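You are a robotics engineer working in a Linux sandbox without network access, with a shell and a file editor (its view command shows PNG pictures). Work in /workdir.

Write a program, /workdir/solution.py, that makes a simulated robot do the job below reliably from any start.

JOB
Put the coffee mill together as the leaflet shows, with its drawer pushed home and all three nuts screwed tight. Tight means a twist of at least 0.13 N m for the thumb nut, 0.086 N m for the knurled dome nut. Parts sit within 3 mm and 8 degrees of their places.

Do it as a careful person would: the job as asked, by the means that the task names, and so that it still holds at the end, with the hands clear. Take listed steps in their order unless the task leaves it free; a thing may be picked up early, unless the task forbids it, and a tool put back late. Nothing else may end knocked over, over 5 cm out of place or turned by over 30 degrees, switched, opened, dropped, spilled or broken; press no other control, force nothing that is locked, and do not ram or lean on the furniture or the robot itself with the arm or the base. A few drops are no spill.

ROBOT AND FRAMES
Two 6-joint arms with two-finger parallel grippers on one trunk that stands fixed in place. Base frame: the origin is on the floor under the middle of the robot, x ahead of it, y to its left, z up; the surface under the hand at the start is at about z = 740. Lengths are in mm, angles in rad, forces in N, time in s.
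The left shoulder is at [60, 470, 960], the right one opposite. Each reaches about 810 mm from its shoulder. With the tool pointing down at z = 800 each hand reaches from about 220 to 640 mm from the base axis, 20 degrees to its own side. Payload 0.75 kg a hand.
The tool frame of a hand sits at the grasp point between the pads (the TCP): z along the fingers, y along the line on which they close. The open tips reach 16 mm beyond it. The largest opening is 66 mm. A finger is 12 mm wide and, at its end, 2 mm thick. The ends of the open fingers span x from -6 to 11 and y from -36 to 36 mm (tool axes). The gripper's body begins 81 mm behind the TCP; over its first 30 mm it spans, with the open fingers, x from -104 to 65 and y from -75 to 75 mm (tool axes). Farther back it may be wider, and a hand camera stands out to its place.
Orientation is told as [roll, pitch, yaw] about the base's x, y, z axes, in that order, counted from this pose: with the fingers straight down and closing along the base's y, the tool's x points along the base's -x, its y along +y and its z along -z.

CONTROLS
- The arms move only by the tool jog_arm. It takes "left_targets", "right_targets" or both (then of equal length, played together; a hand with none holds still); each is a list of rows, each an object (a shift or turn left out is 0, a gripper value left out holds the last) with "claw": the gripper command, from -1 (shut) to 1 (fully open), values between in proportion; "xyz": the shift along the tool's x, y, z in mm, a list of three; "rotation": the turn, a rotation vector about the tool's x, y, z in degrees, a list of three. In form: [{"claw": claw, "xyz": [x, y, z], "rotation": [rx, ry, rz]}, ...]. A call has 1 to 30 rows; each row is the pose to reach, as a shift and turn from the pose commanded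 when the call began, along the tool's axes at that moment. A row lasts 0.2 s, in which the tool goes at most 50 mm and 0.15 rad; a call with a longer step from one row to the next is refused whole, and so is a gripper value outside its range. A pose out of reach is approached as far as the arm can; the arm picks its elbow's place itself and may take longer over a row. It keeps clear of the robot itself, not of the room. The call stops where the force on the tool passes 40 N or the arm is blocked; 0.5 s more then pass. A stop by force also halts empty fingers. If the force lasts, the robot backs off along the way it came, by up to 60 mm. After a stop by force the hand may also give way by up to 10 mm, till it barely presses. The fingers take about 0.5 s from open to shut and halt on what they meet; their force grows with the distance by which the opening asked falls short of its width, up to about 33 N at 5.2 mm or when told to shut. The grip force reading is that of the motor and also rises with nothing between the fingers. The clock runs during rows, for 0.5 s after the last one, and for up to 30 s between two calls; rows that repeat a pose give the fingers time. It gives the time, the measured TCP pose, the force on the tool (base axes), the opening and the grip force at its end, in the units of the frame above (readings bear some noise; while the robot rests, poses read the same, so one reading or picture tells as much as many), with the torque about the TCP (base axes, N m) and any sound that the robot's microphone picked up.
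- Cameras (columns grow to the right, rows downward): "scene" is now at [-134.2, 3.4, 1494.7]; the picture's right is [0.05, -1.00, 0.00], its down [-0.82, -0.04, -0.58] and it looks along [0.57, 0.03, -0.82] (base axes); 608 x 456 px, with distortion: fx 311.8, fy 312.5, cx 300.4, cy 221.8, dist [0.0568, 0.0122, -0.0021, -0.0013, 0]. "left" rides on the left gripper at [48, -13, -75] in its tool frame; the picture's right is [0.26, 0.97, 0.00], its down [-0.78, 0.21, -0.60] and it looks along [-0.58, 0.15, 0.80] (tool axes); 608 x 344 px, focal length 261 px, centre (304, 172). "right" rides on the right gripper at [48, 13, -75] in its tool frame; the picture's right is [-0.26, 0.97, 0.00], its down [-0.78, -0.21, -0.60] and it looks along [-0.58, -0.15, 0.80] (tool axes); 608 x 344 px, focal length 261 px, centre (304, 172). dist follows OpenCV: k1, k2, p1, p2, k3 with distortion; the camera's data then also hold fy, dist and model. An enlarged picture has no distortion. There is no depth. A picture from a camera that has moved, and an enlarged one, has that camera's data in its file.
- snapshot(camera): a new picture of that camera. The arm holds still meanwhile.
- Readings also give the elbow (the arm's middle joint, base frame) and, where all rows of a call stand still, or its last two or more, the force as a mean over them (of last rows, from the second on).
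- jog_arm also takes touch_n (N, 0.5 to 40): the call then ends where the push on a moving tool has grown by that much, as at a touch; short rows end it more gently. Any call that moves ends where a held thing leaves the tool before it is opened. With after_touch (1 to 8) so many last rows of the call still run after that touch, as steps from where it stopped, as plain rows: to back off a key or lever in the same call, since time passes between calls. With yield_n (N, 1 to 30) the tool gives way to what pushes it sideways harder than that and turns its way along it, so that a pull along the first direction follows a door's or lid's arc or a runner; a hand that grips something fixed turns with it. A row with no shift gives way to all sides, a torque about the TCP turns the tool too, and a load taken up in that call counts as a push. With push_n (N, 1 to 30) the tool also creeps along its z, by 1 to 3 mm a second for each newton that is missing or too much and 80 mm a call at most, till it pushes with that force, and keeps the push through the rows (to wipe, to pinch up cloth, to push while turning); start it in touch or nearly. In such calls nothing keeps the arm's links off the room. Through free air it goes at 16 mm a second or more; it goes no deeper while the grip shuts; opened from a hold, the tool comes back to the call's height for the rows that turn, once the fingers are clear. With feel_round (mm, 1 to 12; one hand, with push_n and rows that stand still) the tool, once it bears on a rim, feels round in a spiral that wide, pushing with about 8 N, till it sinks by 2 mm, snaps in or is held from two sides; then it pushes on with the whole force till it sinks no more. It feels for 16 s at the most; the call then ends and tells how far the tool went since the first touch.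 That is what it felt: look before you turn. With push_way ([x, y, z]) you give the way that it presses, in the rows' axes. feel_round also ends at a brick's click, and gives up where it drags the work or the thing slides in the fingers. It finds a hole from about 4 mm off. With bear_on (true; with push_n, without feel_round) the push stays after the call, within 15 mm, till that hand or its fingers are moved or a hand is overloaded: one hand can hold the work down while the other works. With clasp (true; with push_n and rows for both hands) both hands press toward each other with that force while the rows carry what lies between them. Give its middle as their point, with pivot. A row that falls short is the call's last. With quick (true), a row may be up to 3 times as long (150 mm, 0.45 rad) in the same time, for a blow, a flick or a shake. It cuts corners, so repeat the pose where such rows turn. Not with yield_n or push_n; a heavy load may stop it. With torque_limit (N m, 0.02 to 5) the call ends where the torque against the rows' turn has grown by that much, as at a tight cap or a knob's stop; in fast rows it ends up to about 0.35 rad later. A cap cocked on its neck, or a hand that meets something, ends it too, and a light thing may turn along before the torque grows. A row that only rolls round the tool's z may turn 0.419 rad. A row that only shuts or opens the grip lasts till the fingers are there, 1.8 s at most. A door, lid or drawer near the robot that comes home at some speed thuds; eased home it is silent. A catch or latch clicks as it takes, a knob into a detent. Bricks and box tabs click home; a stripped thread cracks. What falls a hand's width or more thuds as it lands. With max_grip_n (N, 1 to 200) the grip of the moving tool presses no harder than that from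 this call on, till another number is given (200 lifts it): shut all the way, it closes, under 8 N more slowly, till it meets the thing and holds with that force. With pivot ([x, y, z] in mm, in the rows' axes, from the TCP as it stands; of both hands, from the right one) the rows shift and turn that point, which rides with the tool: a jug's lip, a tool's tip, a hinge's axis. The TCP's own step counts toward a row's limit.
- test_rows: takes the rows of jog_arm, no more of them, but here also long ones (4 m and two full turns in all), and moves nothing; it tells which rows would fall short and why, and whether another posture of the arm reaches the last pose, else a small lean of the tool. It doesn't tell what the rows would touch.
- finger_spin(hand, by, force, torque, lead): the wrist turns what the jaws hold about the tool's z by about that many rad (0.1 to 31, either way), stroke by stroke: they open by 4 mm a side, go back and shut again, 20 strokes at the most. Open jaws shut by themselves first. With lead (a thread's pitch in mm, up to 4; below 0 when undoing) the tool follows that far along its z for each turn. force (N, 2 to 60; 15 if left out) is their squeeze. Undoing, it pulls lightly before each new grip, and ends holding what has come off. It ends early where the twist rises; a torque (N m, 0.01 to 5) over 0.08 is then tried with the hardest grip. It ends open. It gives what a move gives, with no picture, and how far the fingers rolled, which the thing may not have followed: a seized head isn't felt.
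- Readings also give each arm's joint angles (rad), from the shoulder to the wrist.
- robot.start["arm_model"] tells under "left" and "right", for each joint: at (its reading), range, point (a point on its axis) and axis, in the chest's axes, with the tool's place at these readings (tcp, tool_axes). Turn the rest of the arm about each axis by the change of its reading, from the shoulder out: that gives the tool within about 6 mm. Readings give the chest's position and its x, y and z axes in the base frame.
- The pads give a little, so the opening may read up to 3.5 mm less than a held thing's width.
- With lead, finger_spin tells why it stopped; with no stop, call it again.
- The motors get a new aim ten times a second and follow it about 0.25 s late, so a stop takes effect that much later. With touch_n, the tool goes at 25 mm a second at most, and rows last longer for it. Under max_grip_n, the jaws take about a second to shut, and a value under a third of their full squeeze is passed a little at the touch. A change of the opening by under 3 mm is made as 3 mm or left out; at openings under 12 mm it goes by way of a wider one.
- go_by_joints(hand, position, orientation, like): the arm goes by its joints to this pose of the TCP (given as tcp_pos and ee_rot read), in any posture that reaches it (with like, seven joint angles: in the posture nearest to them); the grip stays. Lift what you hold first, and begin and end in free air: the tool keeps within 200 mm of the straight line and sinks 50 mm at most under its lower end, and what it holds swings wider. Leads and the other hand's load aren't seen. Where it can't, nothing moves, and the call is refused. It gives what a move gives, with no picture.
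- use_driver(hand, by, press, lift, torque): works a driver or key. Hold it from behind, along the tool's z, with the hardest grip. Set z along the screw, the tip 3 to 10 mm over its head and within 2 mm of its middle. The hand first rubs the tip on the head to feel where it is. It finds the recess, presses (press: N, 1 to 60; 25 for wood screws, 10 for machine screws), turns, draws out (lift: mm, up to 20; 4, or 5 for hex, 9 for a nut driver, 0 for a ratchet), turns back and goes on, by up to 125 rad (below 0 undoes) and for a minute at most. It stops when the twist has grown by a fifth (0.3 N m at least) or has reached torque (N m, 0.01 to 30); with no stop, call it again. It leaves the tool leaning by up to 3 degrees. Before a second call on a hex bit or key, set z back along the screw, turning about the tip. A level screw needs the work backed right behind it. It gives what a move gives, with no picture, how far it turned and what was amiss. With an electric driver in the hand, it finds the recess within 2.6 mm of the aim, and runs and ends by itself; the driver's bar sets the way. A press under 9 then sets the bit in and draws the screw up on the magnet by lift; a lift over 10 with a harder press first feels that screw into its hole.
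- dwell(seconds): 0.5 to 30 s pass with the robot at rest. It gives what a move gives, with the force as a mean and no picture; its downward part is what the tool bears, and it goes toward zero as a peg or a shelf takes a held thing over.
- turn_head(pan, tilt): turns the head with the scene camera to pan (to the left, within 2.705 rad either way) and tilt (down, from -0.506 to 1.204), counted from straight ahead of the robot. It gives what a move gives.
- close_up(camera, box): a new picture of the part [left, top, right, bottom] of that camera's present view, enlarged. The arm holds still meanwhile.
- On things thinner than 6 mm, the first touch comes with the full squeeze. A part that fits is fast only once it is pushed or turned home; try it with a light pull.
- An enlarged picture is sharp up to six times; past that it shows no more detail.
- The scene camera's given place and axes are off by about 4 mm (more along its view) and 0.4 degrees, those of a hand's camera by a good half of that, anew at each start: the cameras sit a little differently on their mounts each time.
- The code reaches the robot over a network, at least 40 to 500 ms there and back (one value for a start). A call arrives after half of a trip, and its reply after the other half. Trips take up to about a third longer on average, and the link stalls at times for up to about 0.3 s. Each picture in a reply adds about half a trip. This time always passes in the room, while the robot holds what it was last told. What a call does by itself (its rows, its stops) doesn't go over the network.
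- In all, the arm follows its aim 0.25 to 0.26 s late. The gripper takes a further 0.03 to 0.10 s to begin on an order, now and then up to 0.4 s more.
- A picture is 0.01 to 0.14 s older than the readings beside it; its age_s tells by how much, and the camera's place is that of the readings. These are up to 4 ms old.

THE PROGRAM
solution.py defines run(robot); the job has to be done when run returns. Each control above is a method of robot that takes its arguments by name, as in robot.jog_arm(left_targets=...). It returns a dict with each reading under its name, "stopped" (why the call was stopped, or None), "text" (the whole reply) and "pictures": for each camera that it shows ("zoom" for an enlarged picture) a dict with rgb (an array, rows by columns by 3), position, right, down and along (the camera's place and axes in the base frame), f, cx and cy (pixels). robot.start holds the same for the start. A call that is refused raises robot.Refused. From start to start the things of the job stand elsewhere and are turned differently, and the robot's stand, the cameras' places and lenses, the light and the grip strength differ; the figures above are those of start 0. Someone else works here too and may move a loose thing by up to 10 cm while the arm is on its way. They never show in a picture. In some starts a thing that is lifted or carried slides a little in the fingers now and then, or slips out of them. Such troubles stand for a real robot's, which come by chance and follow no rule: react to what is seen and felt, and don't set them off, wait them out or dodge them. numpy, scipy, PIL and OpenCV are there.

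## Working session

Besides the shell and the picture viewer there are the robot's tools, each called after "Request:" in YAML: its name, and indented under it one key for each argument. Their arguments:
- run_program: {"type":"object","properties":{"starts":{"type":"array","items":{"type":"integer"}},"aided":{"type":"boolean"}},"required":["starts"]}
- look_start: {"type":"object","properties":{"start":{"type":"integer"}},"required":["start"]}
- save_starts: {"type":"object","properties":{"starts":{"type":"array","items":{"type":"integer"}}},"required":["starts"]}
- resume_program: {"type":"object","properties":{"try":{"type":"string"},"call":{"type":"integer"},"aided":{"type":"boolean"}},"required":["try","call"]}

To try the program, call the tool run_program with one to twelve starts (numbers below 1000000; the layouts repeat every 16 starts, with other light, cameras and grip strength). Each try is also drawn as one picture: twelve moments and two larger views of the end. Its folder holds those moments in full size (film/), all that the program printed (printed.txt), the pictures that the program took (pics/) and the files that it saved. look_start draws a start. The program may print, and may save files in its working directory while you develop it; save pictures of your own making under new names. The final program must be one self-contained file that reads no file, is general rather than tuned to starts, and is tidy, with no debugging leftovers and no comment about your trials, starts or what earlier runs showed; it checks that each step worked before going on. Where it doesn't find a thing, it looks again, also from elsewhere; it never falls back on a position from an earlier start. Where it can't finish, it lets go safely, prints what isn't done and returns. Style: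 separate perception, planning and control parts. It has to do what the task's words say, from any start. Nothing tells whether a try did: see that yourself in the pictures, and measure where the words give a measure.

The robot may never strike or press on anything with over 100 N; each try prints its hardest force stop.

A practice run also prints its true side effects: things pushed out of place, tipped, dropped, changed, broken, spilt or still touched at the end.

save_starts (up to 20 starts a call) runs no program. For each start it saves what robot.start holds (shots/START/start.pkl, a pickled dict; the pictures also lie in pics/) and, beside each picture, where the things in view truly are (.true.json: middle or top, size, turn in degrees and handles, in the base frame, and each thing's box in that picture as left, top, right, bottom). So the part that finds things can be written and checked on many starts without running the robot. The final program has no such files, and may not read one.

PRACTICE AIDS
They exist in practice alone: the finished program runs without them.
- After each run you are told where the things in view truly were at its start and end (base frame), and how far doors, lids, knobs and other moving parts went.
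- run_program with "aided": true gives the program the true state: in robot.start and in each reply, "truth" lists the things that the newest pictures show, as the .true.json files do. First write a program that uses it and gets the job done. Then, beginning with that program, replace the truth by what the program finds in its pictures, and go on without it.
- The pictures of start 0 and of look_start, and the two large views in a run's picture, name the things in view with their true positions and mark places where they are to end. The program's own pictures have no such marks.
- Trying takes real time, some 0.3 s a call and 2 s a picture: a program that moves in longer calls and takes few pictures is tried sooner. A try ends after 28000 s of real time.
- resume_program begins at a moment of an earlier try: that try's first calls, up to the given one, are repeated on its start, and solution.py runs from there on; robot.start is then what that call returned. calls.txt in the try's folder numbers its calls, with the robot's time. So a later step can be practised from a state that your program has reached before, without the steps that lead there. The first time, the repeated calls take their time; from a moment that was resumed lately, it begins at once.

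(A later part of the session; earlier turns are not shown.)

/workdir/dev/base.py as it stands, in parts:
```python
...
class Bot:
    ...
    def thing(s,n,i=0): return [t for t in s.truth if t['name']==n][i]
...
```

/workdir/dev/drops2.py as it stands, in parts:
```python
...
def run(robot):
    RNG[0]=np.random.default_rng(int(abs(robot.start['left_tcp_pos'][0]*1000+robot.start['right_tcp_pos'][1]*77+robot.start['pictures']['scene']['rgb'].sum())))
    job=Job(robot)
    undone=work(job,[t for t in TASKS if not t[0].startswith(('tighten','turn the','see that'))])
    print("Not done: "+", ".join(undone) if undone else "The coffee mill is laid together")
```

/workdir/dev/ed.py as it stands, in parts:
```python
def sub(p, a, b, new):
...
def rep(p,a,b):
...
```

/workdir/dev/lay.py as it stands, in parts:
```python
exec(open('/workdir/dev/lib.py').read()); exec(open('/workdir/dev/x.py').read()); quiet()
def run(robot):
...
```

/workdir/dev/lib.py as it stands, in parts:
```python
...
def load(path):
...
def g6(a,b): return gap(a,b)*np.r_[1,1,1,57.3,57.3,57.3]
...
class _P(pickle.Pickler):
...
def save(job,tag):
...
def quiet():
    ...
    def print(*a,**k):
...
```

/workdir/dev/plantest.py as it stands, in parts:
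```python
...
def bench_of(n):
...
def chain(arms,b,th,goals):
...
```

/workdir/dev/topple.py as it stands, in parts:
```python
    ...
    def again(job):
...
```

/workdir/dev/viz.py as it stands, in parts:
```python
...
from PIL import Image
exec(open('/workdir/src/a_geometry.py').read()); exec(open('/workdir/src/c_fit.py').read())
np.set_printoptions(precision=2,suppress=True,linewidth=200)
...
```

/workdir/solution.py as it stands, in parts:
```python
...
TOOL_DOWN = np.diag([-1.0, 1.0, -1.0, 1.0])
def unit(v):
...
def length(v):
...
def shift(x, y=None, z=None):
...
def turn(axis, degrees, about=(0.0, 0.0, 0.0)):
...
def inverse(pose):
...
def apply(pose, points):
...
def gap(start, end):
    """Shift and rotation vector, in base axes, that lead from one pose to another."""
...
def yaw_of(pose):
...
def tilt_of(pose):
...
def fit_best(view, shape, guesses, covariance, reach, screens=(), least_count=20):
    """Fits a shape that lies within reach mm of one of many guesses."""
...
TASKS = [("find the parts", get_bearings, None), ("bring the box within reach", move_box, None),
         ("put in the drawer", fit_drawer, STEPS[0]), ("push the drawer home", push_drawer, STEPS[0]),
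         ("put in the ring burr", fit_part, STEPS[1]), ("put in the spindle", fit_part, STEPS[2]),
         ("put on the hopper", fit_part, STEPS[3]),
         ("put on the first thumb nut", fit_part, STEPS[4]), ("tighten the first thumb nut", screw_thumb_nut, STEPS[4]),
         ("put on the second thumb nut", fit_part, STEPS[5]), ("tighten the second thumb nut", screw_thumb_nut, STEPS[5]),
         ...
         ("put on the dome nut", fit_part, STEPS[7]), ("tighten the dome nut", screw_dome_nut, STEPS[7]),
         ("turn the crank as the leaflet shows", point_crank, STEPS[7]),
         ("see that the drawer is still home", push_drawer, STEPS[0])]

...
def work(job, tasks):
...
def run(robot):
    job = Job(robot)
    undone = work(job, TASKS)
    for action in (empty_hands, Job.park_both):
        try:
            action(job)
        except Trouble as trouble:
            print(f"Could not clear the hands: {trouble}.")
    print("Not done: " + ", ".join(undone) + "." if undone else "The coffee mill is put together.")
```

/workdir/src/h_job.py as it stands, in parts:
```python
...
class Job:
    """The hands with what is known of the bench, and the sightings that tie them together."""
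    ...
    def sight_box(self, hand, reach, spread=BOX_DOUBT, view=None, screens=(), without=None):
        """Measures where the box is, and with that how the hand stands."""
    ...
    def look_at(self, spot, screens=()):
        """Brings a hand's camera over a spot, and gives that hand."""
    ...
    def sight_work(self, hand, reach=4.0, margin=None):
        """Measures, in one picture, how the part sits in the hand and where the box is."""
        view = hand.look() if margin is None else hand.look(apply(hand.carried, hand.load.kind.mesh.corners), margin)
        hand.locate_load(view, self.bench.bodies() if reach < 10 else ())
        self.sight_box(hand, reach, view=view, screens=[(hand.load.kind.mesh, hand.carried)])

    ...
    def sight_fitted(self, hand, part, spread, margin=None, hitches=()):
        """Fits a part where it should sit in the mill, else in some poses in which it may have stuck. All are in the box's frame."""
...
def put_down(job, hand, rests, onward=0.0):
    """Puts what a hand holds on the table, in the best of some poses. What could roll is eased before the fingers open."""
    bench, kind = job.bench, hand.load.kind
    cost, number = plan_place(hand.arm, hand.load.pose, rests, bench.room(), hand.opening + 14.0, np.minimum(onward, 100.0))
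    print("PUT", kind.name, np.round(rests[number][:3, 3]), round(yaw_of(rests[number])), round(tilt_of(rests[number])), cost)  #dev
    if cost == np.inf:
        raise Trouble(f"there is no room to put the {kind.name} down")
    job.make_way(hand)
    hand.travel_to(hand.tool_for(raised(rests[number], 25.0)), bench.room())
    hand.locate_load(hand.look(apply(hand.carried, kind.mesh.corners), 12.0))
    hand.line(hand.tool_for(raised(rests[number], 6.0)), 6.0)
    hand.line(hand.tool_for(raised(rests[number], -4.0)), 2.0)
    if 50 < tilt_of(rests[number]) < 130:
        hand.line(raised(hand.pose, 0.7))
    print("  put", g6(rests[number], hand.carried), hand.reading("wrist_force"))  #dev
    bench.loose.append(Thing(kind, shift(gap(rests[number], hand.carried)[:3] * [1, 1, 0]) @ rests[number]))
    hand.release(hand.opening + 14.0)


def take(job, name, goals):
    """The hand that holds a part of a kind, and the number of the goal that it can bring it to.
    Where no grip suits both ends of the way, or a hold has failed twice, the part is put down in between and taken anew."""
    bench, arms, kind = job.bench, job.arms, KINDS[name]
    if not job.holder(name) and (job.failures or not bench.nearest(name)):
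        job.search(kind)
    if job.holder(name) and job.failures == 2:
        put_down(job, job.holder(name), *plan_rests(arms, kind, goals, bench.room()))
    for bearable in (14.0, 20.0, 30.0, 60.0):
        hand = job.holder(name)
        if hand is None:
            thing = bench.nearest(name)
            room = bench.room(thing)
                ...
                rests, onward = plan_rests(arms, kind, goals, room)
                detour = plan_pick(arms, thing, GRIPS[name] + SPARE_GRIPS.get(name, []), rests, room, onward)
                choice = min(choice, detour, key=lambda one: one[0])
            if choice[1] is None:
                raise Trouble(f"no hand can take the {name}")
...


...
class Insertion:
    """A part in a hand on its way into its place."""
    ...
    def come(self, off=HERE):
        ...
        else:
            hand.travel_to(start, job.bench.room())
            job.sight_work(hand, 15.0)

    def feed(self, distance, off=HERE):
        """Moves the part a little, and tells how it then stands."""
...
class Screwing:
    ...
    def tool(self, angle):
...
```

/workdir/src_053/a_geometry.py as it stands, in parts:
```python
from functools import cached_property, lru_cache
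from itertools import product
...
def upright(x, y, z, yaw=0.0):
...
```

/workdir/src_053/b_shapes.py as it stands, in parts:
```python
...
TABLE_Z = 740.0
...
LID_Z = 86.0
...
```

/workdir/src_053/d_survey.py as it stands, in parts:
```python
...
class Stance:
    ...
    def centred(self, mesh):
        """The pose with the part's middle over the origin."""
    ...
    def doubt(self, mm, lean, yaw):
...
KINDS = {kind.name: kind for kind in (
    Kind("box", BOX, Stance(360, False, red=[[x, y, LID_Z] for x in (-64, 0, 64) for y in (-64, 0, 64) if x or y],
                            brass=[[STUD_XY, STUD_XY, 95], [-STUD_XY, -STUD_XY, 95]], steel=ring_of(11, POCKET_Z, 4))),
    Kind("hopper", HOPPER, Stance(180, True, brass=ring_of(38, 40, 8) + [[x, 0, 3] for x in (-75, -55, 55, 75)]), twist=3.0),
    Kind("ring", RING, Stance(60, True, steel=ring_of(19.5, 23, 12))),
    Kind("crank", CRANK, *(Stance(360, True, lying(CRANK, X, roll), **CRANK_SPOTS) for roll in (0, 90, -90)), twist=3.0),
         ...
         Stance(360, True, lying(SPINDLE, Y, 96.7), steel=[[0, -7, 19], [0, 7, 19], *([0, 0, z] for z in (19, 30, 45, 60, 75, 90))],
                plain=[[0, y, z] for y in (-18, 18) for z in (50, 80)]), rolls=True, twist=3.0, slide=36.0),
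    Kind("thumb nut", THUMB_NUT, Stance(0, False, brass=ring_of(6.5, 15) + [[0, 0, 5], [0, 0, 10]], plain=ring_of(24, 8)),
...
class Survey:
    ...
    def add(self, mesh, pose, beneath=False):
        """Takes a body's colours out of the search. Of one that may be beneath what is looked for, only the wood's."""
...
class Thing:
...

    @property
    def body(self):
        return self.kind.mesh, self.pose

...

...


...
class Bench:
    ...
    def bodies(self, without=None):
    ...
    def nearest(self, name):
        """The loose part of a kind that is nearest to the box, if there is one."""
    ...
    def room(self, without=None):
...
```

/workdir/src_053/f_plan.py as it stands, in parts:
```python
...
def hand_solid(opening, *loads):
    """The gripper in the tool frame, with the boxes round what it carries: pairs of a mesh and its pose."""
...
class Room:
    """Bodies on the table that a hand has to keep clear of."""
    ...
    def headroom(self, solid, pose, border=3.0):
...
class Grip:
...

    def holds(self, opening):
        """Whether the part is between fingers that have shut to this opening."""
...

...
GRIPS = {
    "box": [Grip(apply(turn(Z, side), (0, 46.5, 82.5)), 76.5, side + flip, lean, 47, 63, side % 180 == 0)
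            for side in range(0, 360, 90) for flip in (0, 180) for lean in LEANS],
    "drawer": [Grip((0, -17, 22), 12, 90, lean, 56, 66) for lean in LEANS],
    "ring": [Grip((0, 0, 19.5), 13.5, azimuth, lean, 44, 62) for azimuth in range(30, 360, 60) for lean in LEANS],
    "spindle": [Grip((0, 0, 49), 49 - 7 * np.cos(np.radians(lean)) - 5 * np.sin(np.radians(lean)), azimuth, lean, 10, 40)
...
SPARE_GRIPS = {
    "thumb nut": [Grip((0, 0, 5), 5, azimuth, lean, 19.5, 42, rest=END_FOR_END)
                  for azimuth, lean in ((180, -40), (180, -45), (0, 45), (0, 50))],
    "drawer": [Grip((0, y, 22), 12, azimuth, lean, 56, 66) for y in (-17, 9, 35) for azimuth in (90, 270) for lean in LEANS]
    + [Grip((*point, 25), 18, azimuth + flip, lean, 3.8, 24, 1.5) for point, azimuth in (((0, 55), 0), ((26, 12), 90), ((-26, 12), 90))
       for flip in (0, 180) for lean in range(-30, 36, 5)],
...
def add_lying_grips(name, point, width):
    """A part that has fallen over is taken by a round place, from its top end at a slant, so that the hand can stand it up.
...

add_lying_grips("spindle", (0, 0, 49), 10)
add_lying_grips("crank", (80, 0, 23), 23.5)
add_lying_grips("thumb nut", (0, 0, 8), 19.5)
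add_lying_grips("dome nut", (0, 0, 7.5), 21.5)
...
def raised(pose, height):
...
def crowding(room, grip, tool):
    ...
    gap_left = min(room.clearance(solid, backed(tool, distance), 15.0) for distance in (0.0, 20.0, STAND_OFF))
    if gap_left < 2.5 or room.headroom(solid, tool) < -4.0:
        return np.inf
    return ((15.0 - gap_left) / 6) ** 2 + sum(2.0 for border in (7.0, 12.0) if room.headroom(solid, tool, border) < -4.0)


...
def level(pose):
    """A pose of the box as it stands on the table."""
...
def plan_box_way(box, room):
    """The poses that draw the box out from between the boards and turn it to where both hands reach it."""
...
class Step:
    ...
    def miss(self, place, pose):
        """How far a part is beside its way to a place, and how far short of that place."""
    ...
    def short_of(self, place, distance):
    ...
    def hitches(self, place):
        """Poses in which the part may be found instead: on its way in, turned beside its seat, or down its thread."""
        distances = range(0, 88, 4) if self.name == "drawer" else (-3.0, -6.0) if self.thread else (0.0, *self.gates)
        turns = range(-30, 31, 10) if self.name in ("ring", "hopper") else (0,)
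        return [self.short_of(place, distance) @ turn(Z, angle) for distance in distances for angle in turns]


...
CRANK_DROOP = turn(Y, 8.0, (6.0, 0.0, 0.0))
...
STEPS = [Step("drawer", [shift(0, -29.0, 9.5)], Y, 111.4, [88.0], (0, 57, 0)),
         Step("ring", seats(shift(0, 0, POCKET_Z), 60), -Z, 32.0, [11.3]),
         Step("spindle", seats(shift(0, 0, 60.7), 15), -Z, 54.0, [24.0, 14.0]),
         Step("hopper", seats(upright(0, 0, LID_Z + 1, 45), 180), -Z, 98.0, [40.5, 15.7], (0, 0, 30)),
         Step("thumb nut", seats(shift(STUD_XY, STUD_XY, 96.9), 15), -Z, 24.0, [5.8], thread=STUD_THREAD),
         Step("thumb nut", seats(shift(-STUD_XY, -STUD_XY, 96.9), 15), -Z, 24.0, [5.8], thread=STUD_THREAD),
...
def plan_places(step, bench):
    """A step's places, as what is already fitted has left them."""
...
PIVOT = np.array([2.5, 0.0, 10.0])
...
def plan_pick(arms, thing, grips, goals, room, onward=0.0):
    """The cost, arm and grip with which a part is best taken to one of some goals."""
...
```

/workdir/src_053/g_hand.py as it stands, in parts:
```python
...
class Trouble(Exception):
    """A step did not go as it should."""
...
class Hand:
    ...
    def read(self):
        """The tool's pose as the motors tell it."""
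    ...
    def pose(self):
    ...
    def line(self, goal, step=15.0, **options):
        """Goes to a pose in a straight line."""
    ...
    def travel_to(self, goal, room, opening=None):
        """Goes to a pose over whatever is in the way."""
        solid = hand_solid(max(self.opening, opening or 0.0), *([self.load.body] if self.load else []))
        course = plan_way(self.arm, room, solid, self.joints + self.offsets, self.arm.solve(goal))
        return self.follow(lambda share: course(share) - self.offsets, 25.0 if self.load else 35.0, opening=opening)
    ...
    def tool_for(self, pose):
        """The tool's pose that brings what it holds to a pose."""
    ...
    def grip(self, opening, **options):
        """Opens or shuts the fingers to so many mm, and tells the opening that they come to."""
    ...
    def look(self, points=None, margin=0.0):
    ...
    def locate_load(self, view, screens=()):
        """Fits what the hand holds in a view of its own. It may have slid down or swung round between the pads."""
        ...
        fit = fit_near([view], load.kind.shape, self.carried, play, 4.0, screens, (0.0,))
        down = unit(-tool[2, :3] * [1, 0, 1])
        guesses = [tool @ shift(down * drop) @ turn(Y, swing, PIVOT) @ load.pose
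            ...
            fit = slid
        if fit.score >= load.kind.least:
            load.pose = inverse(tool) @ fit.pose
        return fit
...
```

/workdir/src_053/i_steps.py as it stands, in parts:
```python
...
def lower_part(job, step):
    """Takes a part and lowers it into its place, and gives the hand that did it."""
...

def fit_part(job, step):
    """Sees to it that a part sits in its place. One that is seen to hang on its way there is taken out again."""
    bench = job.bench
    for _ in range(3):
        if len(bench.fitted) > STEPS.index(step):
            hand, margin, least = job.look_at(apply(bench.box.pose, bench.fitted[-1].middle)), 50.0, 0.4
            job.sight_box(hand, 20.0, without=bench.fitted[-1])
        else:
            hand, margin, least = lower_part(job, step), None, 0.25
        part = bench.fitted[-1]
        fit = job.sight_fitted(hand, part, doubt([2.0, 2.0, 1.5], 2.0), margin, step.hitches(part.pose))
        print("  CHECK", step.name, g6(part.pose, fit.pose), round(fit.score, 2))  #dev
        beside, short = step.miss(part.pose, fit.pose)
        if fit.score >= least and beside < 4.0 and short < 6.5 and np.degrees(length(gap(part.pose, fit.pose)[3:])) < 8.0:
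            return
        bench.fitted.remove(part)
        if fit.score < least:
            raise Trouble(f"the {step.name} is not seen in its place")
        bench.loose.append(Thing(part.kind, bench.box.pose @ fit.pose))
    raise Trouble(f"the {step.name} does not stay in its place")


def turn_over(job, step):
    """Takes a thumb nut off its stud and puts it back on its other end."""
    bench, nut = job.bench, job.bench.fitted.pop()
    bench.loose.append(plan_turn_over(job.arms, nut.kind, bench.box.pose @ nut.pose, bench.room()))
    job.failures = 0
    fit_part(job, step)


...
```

```bash
cd /workdir && python3 - <<'E'
exec(open('dev/ed.py').read())
rep('src/d_survey.py','twist=3.0, slide=36.0)','twist=3.0, slide=48.0)')
rep('src/g_hand.py','''        solid = hand_solid(max(self.opening, opening or 0.0), *([self.load.body] if self.load else []))
''','''        loads = [(self.load.kind.mesh, self.slid(drop)) for drop in (0.0, self.load.kind.slide)] if self.load else []
        solid = hand_solid(max(self.opening, opening or 0.0), *loads)
''')
rep('src/g_hand.py','''    @property
    def carried(self):''','''    def carry_to(self, pose, room):
        """Brings what the hand holds to a pose. It may slide on the way, so it is carried high and looked at before it comes down."""
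        self.travel_to(self.tool_for(raised(pose, self.load.kind.slide)), room)
        self.locate_load(self.look(apply(self.carried, self.load.kind.mesh.corners), 22.0))
        self.line(self.tool_for(pose), 10.0)

    def slid(self, drop, swing=0.0):
        """The pose in the hand that its load has after sliding down and swinging round between the pads."""
        return shift(unit(-self.pose[2, :3] * [1, 0, 1]) * drop) @ turn(Y, swing, PIVOT) @ self.load.pose

    @property
    def carried(self):''')
sub('src/g_hand.py','''        down = unit(-tool[2, :3] * [1, 0, 1])''','''        if fit.score >= load.kind.least:
            load.pose''','''        guesses = [tool @ self.slid(drop, swing)
                   for drop in np.arange(0.0, load.kind.slide + 1, 4.0) for swing in range(-18, 19, 6) if drop or swing]
        enough = max(20, fit.count // (2 if fit.score >= load.kind.least else 4))
        slid = fit_best(view, load.kind.shape, guesses, play, 2.5, screens, enough)
        if slid.score > fit.score + 0.06 and slid.count >= enough:
            print("  SLID", g6(self.carried, slid.pose), fit.score, fit.count, slid.score, slid.count)  #dev
            fit = slid
''')
rep('src/h_job.py','''        hand.locate_load(view, self.bench.bodies() if reach < 10 else ())
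''','''        if hand.locate_load(view, self.bench.bodies() if reach < 10 else ()).score < min(hand.load.kind.least, 0.25):
            raise Trouble(f"the {hand.load.kind.name} does not sit right in the fingers")
''')
rep('src/h_job.py','''    hand.travel_to(hand.tool_for(raised(rests[number], 25.0)), bench.room())
    hand.locate_load(hand.look(apply(hand.carried, kind.mesh.corners), 12.0))
    hand.line(hand.tool_for(raised(rests[number], 6.0)), 6.0)
''','''    hand.carry_to(raised(rests[number], 15.0), bench.room())
    hand.line(hand.tool_for(raised(rests[number], 6.0)), 6.0)
''')
rep('src/h_job.py','''        else:
            hand.travel_to(start, job.bench.room())
            job.sight_work(hand, 15.0)
''','''        else:
            hand.carry_to(start @ hand.load.pose, job.bench.room())
            job.sight_work(hand, 15.0)
''')
rep('src/f_plan.py','''        turns = range(-30, 31, 10) if self.name in ("ring", "hopper") else (0,)
        return [self.short_of(place, distance) @ turn(Z, angle) for distance in distances for angle in turns]
''','''        turns = {"ring": range(-30, 31, 10), "hopper": range(-30, 31, 10), "crank": range(-45, 46, 5)}.get(self.name, (0,))
        return [self.short_of(turn(Z, angle, place[:3, 3]) @ place, distance) for distance in distances for angle in turns]
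''')
sub('src/i_steps.py','def fit_part(job, step):','def turn_over(','''def fit_part(job, step):
    """Sees to it that a part sits in its place. One that the hand does not see there is looked at from another side.
    One that is seen to hang on its way there is taken out again."""
    bench = job.bench
    for _ in range(4):
        just_put = len(bench.fitted) == STEPS.index(step)
        if just_put:
            hand, margin, least = lower_part(job, step), None, 0.25
        else:
            hand, margin, least = job.look_at(apply(bench.box.pose, bench.fitted[-1].middle)), 50.0, 0.4
            job.sight_box(hand, 20.0, without=bench.fitted[-1])
        part = bench.fitted[-1]
        fit = job.sight_fitted(hand, part, doubt([2.0, 2.0, 1.5], 2.0), margin, step.hitches(part.pose))
        print("  CHECK", step.name, g6(part.pose, fit.pose), round(fit.score, 2))  #dev
        place = turn(Z, yaw_of(fit.pose @ inverse(part.pose))) @ part.pose if step.name == "crank" else part.pose
        beside, short = step.miss(place, fit.pose)
        if fit.score >= least and beside < 4.0 and short < 6.5 and np.degrees(length(gap(place, fit.pose)[3:])) < 8.0:
            part.pose = place
            return
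        if just_put and fit.score < 0.4:
            continue
        bench.fitted.remove(part)
        if fit.score < least:
            raise Trouble(f"the {step.name} is not seen in its place")
        bench.loose.append(Thing(part.kind, bench.box.pose @ fit.pose))
    raise Trouble(f"the {step.name} does not stay in its place")


''')
E
grep -n "held = \|def carry_out" -A3 src/h_job.py | head -30
cat > dev/slide.py <<'E'
exec(open('/workdir/dev/lib.py').read()); exec(open('/workdir/dev/x.py').read()); quiet()
import copy
N=int(os.getcwd().split('start')[-1]); D=(20,30,36,40,43,46)[N%6]; SEEN=set()
_pick=pick
def pick(job,hand,thing,grip):
    if thing.kind.name!='spindle' or 's' in SEEN: return _pick(job,hand,thing,grip)
    SEEN.add('s')
    high=copy.copy(grip); high.pose=shift(0,0,D)@grip.pose; high.point=(0,0,49+D); high.width=10 if D<33 else 8.5
    _pick(job,hand,thing,high); print('SLIDE',D,hand.opening,round(tilt_of(hand.pose@TOOL_DOWN)))
    hand.hold=grip; hand.load.pose=hand.load.pose@shift(0,0,D)
_let_go=Insertion.let_go
def let_go(self):
    _let_go(self)
    if self.step.name=='crank':
        p=self.job.bench.fitted[-1]; a=(-35,-22,-12,12,22,35)[N%6]; p.pose=turn(Z,a)@p.pose; print('TWIST',a)
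Insertion.let_go=let_go
def second(job,step,part,tag):
    b=job.bench; hand=job.look_at(apply(b.box.pose,part.middle)); job.sight_box(hand,20.0,without=part)
    fit=job.sight_fitted(hand,part,doubt([2.0,2.0,1.5],2.0),50.0,step.hitches(part.pose))
    print('SECOND',tag,step.name.replace(' ','_'),round(fit.score,2),fit.count,g6(part.pose,fit.pose))
def checked(job,step):
    b=job.bench
    if not job.failures:
        place=plan_places(step,b)[0]; part=Thing(KINDS[step.name],place@CRANK_DROOP if step.name=='crank' else place)
        b.fitted.append(part)
        try: second(job,step,part,'absent')
        except Trouble as t: print('SECOND failed',t)
        b.fitted.remove(part)
    fit_part(job,step)
    try: second(job,step,b.fitted[-1],'present')
    except Trouble as t: print('SECOND failed',t)
def run(robot):
    job=Job(robot); tasks=[]
    for t in TASKS:
        if not t[0].startswith(('tighten','turn the','see that')): tasks.append((t[0],checked if t[1] is fit_part else t[1],t[2]))
    def wrapped(job,name): print('DONE',name,'t=%d'%job.link.readings['time_s']); save(job,'t%02d'%[t[0] for t in TASKS].index(name))
    undone=work(job,tasks)
    print("Not done: "+", ".join(undone) if undone else "The coffee mill is laid together")
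E
cp dev/slide.py solution.py; python3 -c "exec(open('solution.py').read().replace(\"N=int(os.getcwd().split('start')[-1])\",'N=1'))"
```

```text
147:    held = inverse(hand.pose) @ thing.pose
148-    opening = hand.grip(0.0)
149-    print("  opening", opening, g6(tool, hand.pose), hand.reading("grip_force"))  #dev
150-    if not grip.holds(opening):
--
317:    def carry_out(self, action):
318-        """Does an action with the part, and takes the hand clear if that goes wrong. A part that slips out may fall into its place."""
319-        try:
320-            action()
--
331:        held = inverse(self.job.bench.box.pose) @ hand.pose @ self.load.pose
332-        place = self.place @ turn(Z, yaw_of(inverse(self.place) @ held) if kind.name in ("spindle", "crank") else 0.0)
333-        if kind.name == "drawer":
334-            place = self.step.short_of(place, self.step.miss(place, held)[1])
```

```bash
cd /workdir && cat dev/stress.py | head -60; python3 mont.py pics/m.png 3 0.8 runs/053_start78/pics/{171,179,189,191,214,215}_zoom.png
```

```text
import sys; args=sys.argv[1:]; __name__='x'
exec(open('/workdir/dev/plantest.py').read())
rng=np.random.default_rng(int(args[0]))
for n in map(int,args[1:]):
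    arms,b=bench_of(n); t0=time.time(); out=[]
    b.box.pose=plan_box_way(level(b.box.pose),Room(b.bodies(b.box)+b.boards))[-1]
    for step in STEPS:
        th=b.nearest(step.name); home=th.pose
        goals=[b.box.pose@(step.short_of(p,46) if step.name=='drawer' else p) for p in plan_places(step,b)]
        for k in range(2 if step.name!='spindle' else 0):
            for _ in range(50):
                d=circle(rng.uniform(40,100),0,1,rng.uniform(0,360))[0]; P=upright(*(home[:3,3]+d)[:2],0,yaw_of(home)); room=b.room(th)
                P=raised(P,room.floor(apply(P,th.kind.mesh.corners)).max())
                if room.clearance(Solid(th.kind.mesh.corners),P)>10: break
            th.pose=P; r=chain(arms,b,th,goals)
            if r[-1]!=' ' or '->' in r or float(r.split()[-1])>14: out.append('%s(%d,%d y%d) %s'%(step.name[:3],*P[:2,3],yaw_of(P),r))
        b.loose.remove(th); b.fitted.append(Thing(th.kind,plan_places(step,b)[0]))
    print(n,'|'.join(out),'%.0fs'%(time.time()-t0))
```

View /workdir/pics/m.png

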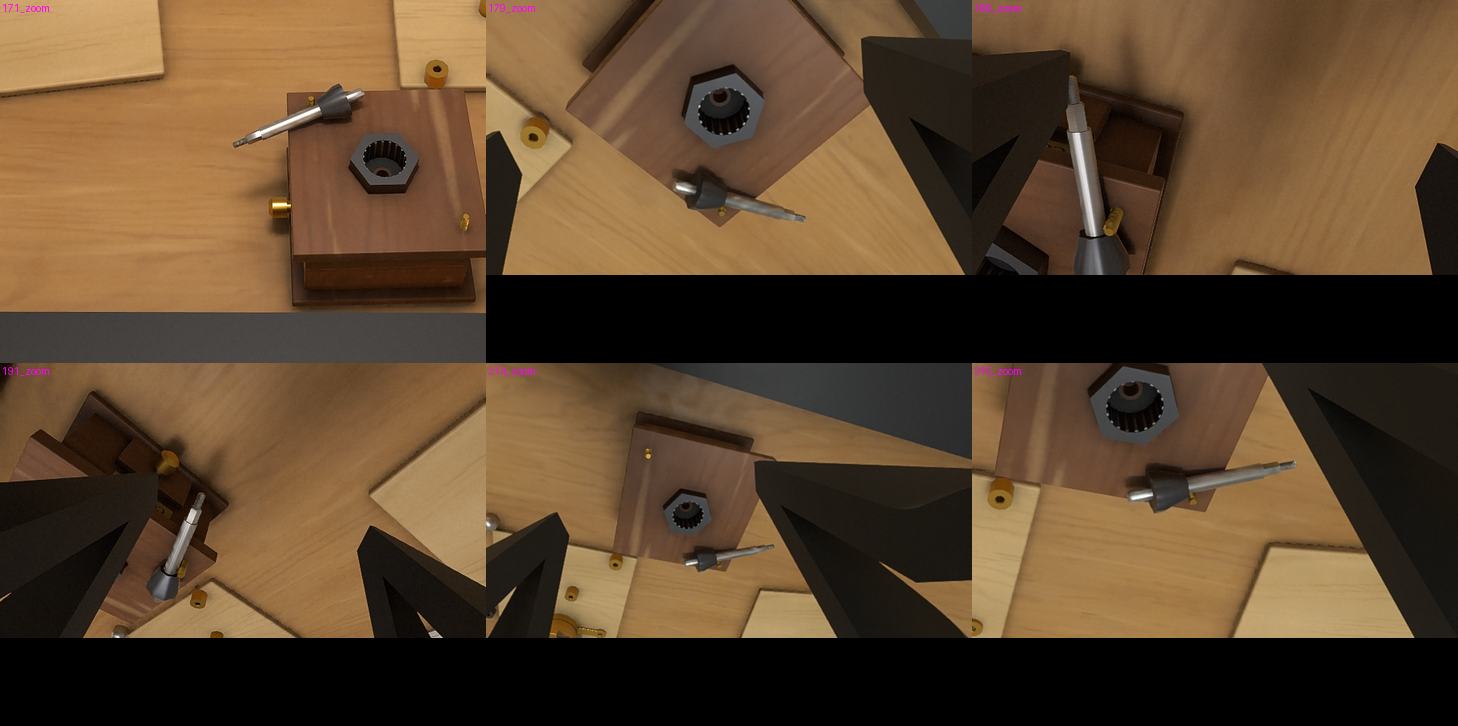

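```bash
cd /workdir && cat dev/plantest.py | head -50
```

```text
exec(open('/workdir/dev/lib.py').read())
LOG['on']=False
NAMES={'hopper':'mill hopper','ring':'ring burr','crank':'mill crank','drawer':'mill drawer','spindle':'burr spindle','thumb nut':'thumb nut','dome nut':'knurled dome nut','box':'coffee mill box'}
def bench_of(n):
    st=pickle.load(open('shots/%d/start.pkl'%n,'rb'))
    arms={k:Kinematics(st['arm_model'][k],np.array(st['chest position'])) for k in('left','right')}
    T=json.load(open(glob.glob('/workdir/shots/%d/pics/*scene.true.json'%n)[0])); T=T if isinstance(T,list) else T.get('things',T)
    b=Bench.__new__(Bench); b.box,b.fitted,b.loose,b.boards,b.cups=None,[],[],[],[]
    for t in T:
        for k,v in NAMES.items():
            if t['name']==v:
                th=Thing(KINDS[k],true_pose(t,KINDS[k].mesh))
                if k=='box': b.box=th
                else: b.loose.append(th)
                if k=='spindle': b.cups=[(CUP,th.pose)]
        if 'board' in t['name']:
            m=BOARDS['right' if 'hopper' in t['name'] else 'left']; b.boards.append((m,upright(*t['centre'][:2],TABLE_Z,wrap(t['yaw'],90))))
    if os.path.exists('pics/bench%d.pkl'%n):
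        L,B,C=pickle.load(open('pics/bench%d.pkl'%n,'rb')); b.loose=[Thing(KINDS[k],p) for k,p in L]; b.boards=list(zip(BOARDS.values(),B))
    return arms,b
def chain(arms,b,th,goals):
    name=th.kind.name; out=''
    for bearable in (14,20,30,60):
        room=b.room(th); c=plan_pick(arms,th,GRIPS[name],goals,room)
        if c[0]>bearable:
            rests,onward=plan_rests(arms,th.kind,goals,room)
            c=min(c,plan_pick(arms,th,GRIPS[name]+SPARE_GRIPS.get(name,[]),rests,room,onward),key=lambda o:o[0])
        if c[1] is None: return out+'NONE'
        out+='%s%d %.1f '%(c[1][0],tilt_of(th.pose@c[2].pose@TOOL_DOWN),c[0])
        held=inverse(c[2].pose); cost,_=plan_place(arms[c[1]],held,goals,room,c[2].width)
        if cost<bearable and c[2] in GRIPS[name]: return out
        rests,onward=plan_rests(arms,th.kind,goals,room); cost,k=plan_place(arms[c[1]],held,rests,room,c[2].width+14,onward)
        if cost==np.inf: return out+'NOREST'
        th.pose=rests[k]; out+='-> '
    return out+'LOOP'
if __name__=='__main__':
  for n in map(int,sys.argv[1:]):
    arms,b=bench_of(n); t0=time.time()
    b.box.pose=plan_box_way(level(b.box.pose),Room(b.bodies(b.box)+b.boards))[-1]; out=['y%.0f'%b.box.pose[1,3]]
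    for step in STEPS:
        th=b.nearest(step.name)
        goals=[b.box.pose@(step.short_of(p,46) if step.name=='drawer' else p) for p in plan_places(step,b)]
        out.append(step.name[:3]+' '+chain(arms,b,th,goals))
        b.loose.remove(th); b.fitted.append(Thing(th.kind,plan_places(step,b)[0]))
        if step.thread: out[-1]+=plan_strokes({k:arms[k] for k in step.thread.hands},b.box.pose,np.r_[step.places[0][:2,3],step.thread.seat],step.thread)[0][0].upper()
    print(n,'|'.join(out),'%.0fs'%(time.time()-t0))
```

```bash
cd /workdir && cat > dev/lid.py <<'E'
import sys; args=sys.argv[1:]; __name__='x'
exec(open('/workdir/dev/plantest.py').read())
rng=np.random.default_rng(int(args[0]))
for n in map(int,args[1:]):
    arms,b=bench_of(n); t0=time.time()
    b.box.pose=plan_box_way(level(b.box.pose),Room(b.bodies(b.box)+b.boards))[-1]
    for step in STEPS:
        th=b.nearest(step.name); out=[]
        goals=[b.box.pose@p for p in plan_places(step,b)]
        for k in range({'spindle':5,'thumb nut':2,'dome nut':2}.get(step.name,0)):
            room=b.room(th); st=th.kind.stances[1 if step.name=='spindle' or k else 0]
            for _ in range(500):
                P=b.box.pose@upright(*rng.uniform(-60,60,2),LID_Z,rng.uniform(0,360))@st.centred(th.kind.mesh)
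                pts=room.points[room.points[:,2]>TABLE_Z+LID_Z+0.5]
                if cKDTree(pts).query(apply(P,th.kind.mesh.skin))[0].min()>2 and np.abs(apply(inverse(b.box.pose)@P,Z*20)[:2]).max()<66 and length(apply(inverse(b.box.pose)@P,Z*20)[:2])>34: break
            th.pose=raised(P,rng.uniform(-1,1)); t1=time.time(); out.append(chain(arms,b,th,goals)+'(%.0fs)'%(time.time()-t1))
        if out: print(n,step.name,' | '.join(out),flush=True)
        b.loose.remove(th); b.fitted.append(Thing(th.kind,plan_places(step,b)[0]))
E
timeout 280 python3 dev/lid.py 1 0 3 &  timeout 280 python3 dev/lid.py 2 5 ; wait
```

```text
0 spindle r0 19.4 -> r45 4.0 (11s) | r14 17.4 -> r0 0.6 (12s) | r34 18.8 -> r0 0.6 (13s) | NONE(6s) | r34 19.2 -> r0 0.6 (13s)
5 spindle NONE(6s) | l10 18.6 -> l45 4.0 (12s) | r34 17.6 -> r0 0.6 (13s) | r14 17.2 -> r0 0.6 (13s) | r34 18.5 -> r0 0.6 (12s)
0 thumb nut r9 4.2 (2s) | r0 19.0 -> r45 4.5 (29s)
5 thumb nut NONE(18s) | NONE(14s)
5 thumb nut l29 6.8 (3s) | NONE(14s)
0 thumb nut l19 5.7 (3s) | l24 20.5 -> l45 4.7 (28s)
5 dome nut NONE(15s) | r0 20.7 -> r45 6.1 (25s)
0 dome nut NONE(15s) | r28 34.1 -> r0 17.0 -> r45 6.0 (45s)
3 spindle r25 19.6 -> r0 0.6 (11s) | r14 17.8 -> r0 0.6 (14s) | r0 19.4 -> r45 4.0 (11s) | r40 17.4 -> r0 0.6 (12s) | r14 18.2 -> r0 0.6 (12s)
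3 thumb nut r0 4.1 (4s) | l24 21.6 -> l50 6.5 (29s)
```

```bash
cd /workdir && python3 - <<'E'
exec(open('dev/ed.py').read())
rep('src/a_geometry.py','from functools import','from copy import copy\nfrom functools import')
rep('src/f_plan.py','''    def holds(self, opening):''','''    def narrowed(self):
        """The same grip, for a part that lies close to something."""
        grip = copy(self)
        grip.opening, grip.cost = self.width + 9.0, self.cost + 4.0
        return grip

    def holds(self, opening):''')
rep('src/f_plan.py','''add_lying_grips("spindle", (0, 0, 49), 10)
''','''add_lying_grips("spindle", (0, 0, 49), 10)
add_lying_grips("spindle", (0, 0, 66), 10)
''')
rep('src/f_plan.py','''    if gap_left < 2.5 or room.headroom(solid, tool) < -4.0:
        return np.inf
    return ((15.0 - gap_left) / 6) ** 2 + sum(2.0 for border in (7.0, 12.0) if room.headroom(solid, tool, border) < -4.0)
''','''    if gap_left < 0.5 or room.headroom(solid, tool) < -4.0:
        return np.inf
    near_board = sum(room.headroom(solid, tool, border) < -4.0 for border in (7.0, 12.0))
    return ((15.0 - gap_left) / 6) ** 2 + 2.0 * near_board + 25.0 * (gap_left < 2.5)
''')
rep('src/h_job.py','''                detour = plan_pick(arms, thing, GRIPS[name] + SPARE_GRIPS.get(name, []), rests, room, onward)
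                choice = min(choice, detour, key=lambda one: one[0])
''','''                grips = GRIPS[name] + SPARE_GRIPS.get(name, [])
                choice = min(choice, plan_pick(arms, thing, grips, rests, room, onward), key=lambda one: one[0])
                if choice[0] > 40.0:
                    narrow = [grip.narrowed() for grip in grips]
                    choice = min(choice, plan_pick(arms, thing, narrow, rests, room, onward), key=lambda one: one[0])
''')
rep('dev/plantest.py','''        if c[1] is None: return''','''            if c[0]>40: out+='n'; c=min(c,plan_pick(arms,th,[g.narrowed() for g in GRIPS[name]+SPARE_GRIPS.get(name,[])],rests,room,onward),key=lambda o:o[0])
        if c[1] is None: return''')
E
timeout 400 python3 dev/lid.py 1 0 &  timeout 400 python3 dev/lid.py 2 5 ; wait
```

```text
0 spindle r9 17.6 -> r0 0.6 (12s) | r4 17.0 -> r0 0.6 (12s) | r14 17.5 -> r0 0.6 (12s) | r4 17.4 -> r0 0.6 (12s) | r34 19.2 -> r0 0.6 (13s)
5 spindle nl29 44.3 -> l24 1.5 (15s) | l10 18.4 -> l45 3.8 (12s) | r4 17.1 -> r0 0.6 (14s) | r34 16.7 -> r0 0.6 (14s) | r34 18.5 -> r0 0.6 (15s)
0 thumb nut r9 4.2 (2s) | r0 19.0 -> r45 4.5 (27s)
5 thumb nut r9 31.8 (18s) | nr24 27.6 -> r45 4.3 (28s)
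0 thumb nut l19 5.7 (3s) | l24 20.5 -> l45 4.7 (28s)
5 thumb nut l29 6.8 (3s) | nNONE(15s)
5 dome nut r0 30.2 (17s) | r0 20.7 -> r45 6.1 (22s)
0 dome nut r24 33.0 (17s) | r28 34.1 -> r0 17.0 -> r45 6.0 (43s)
```

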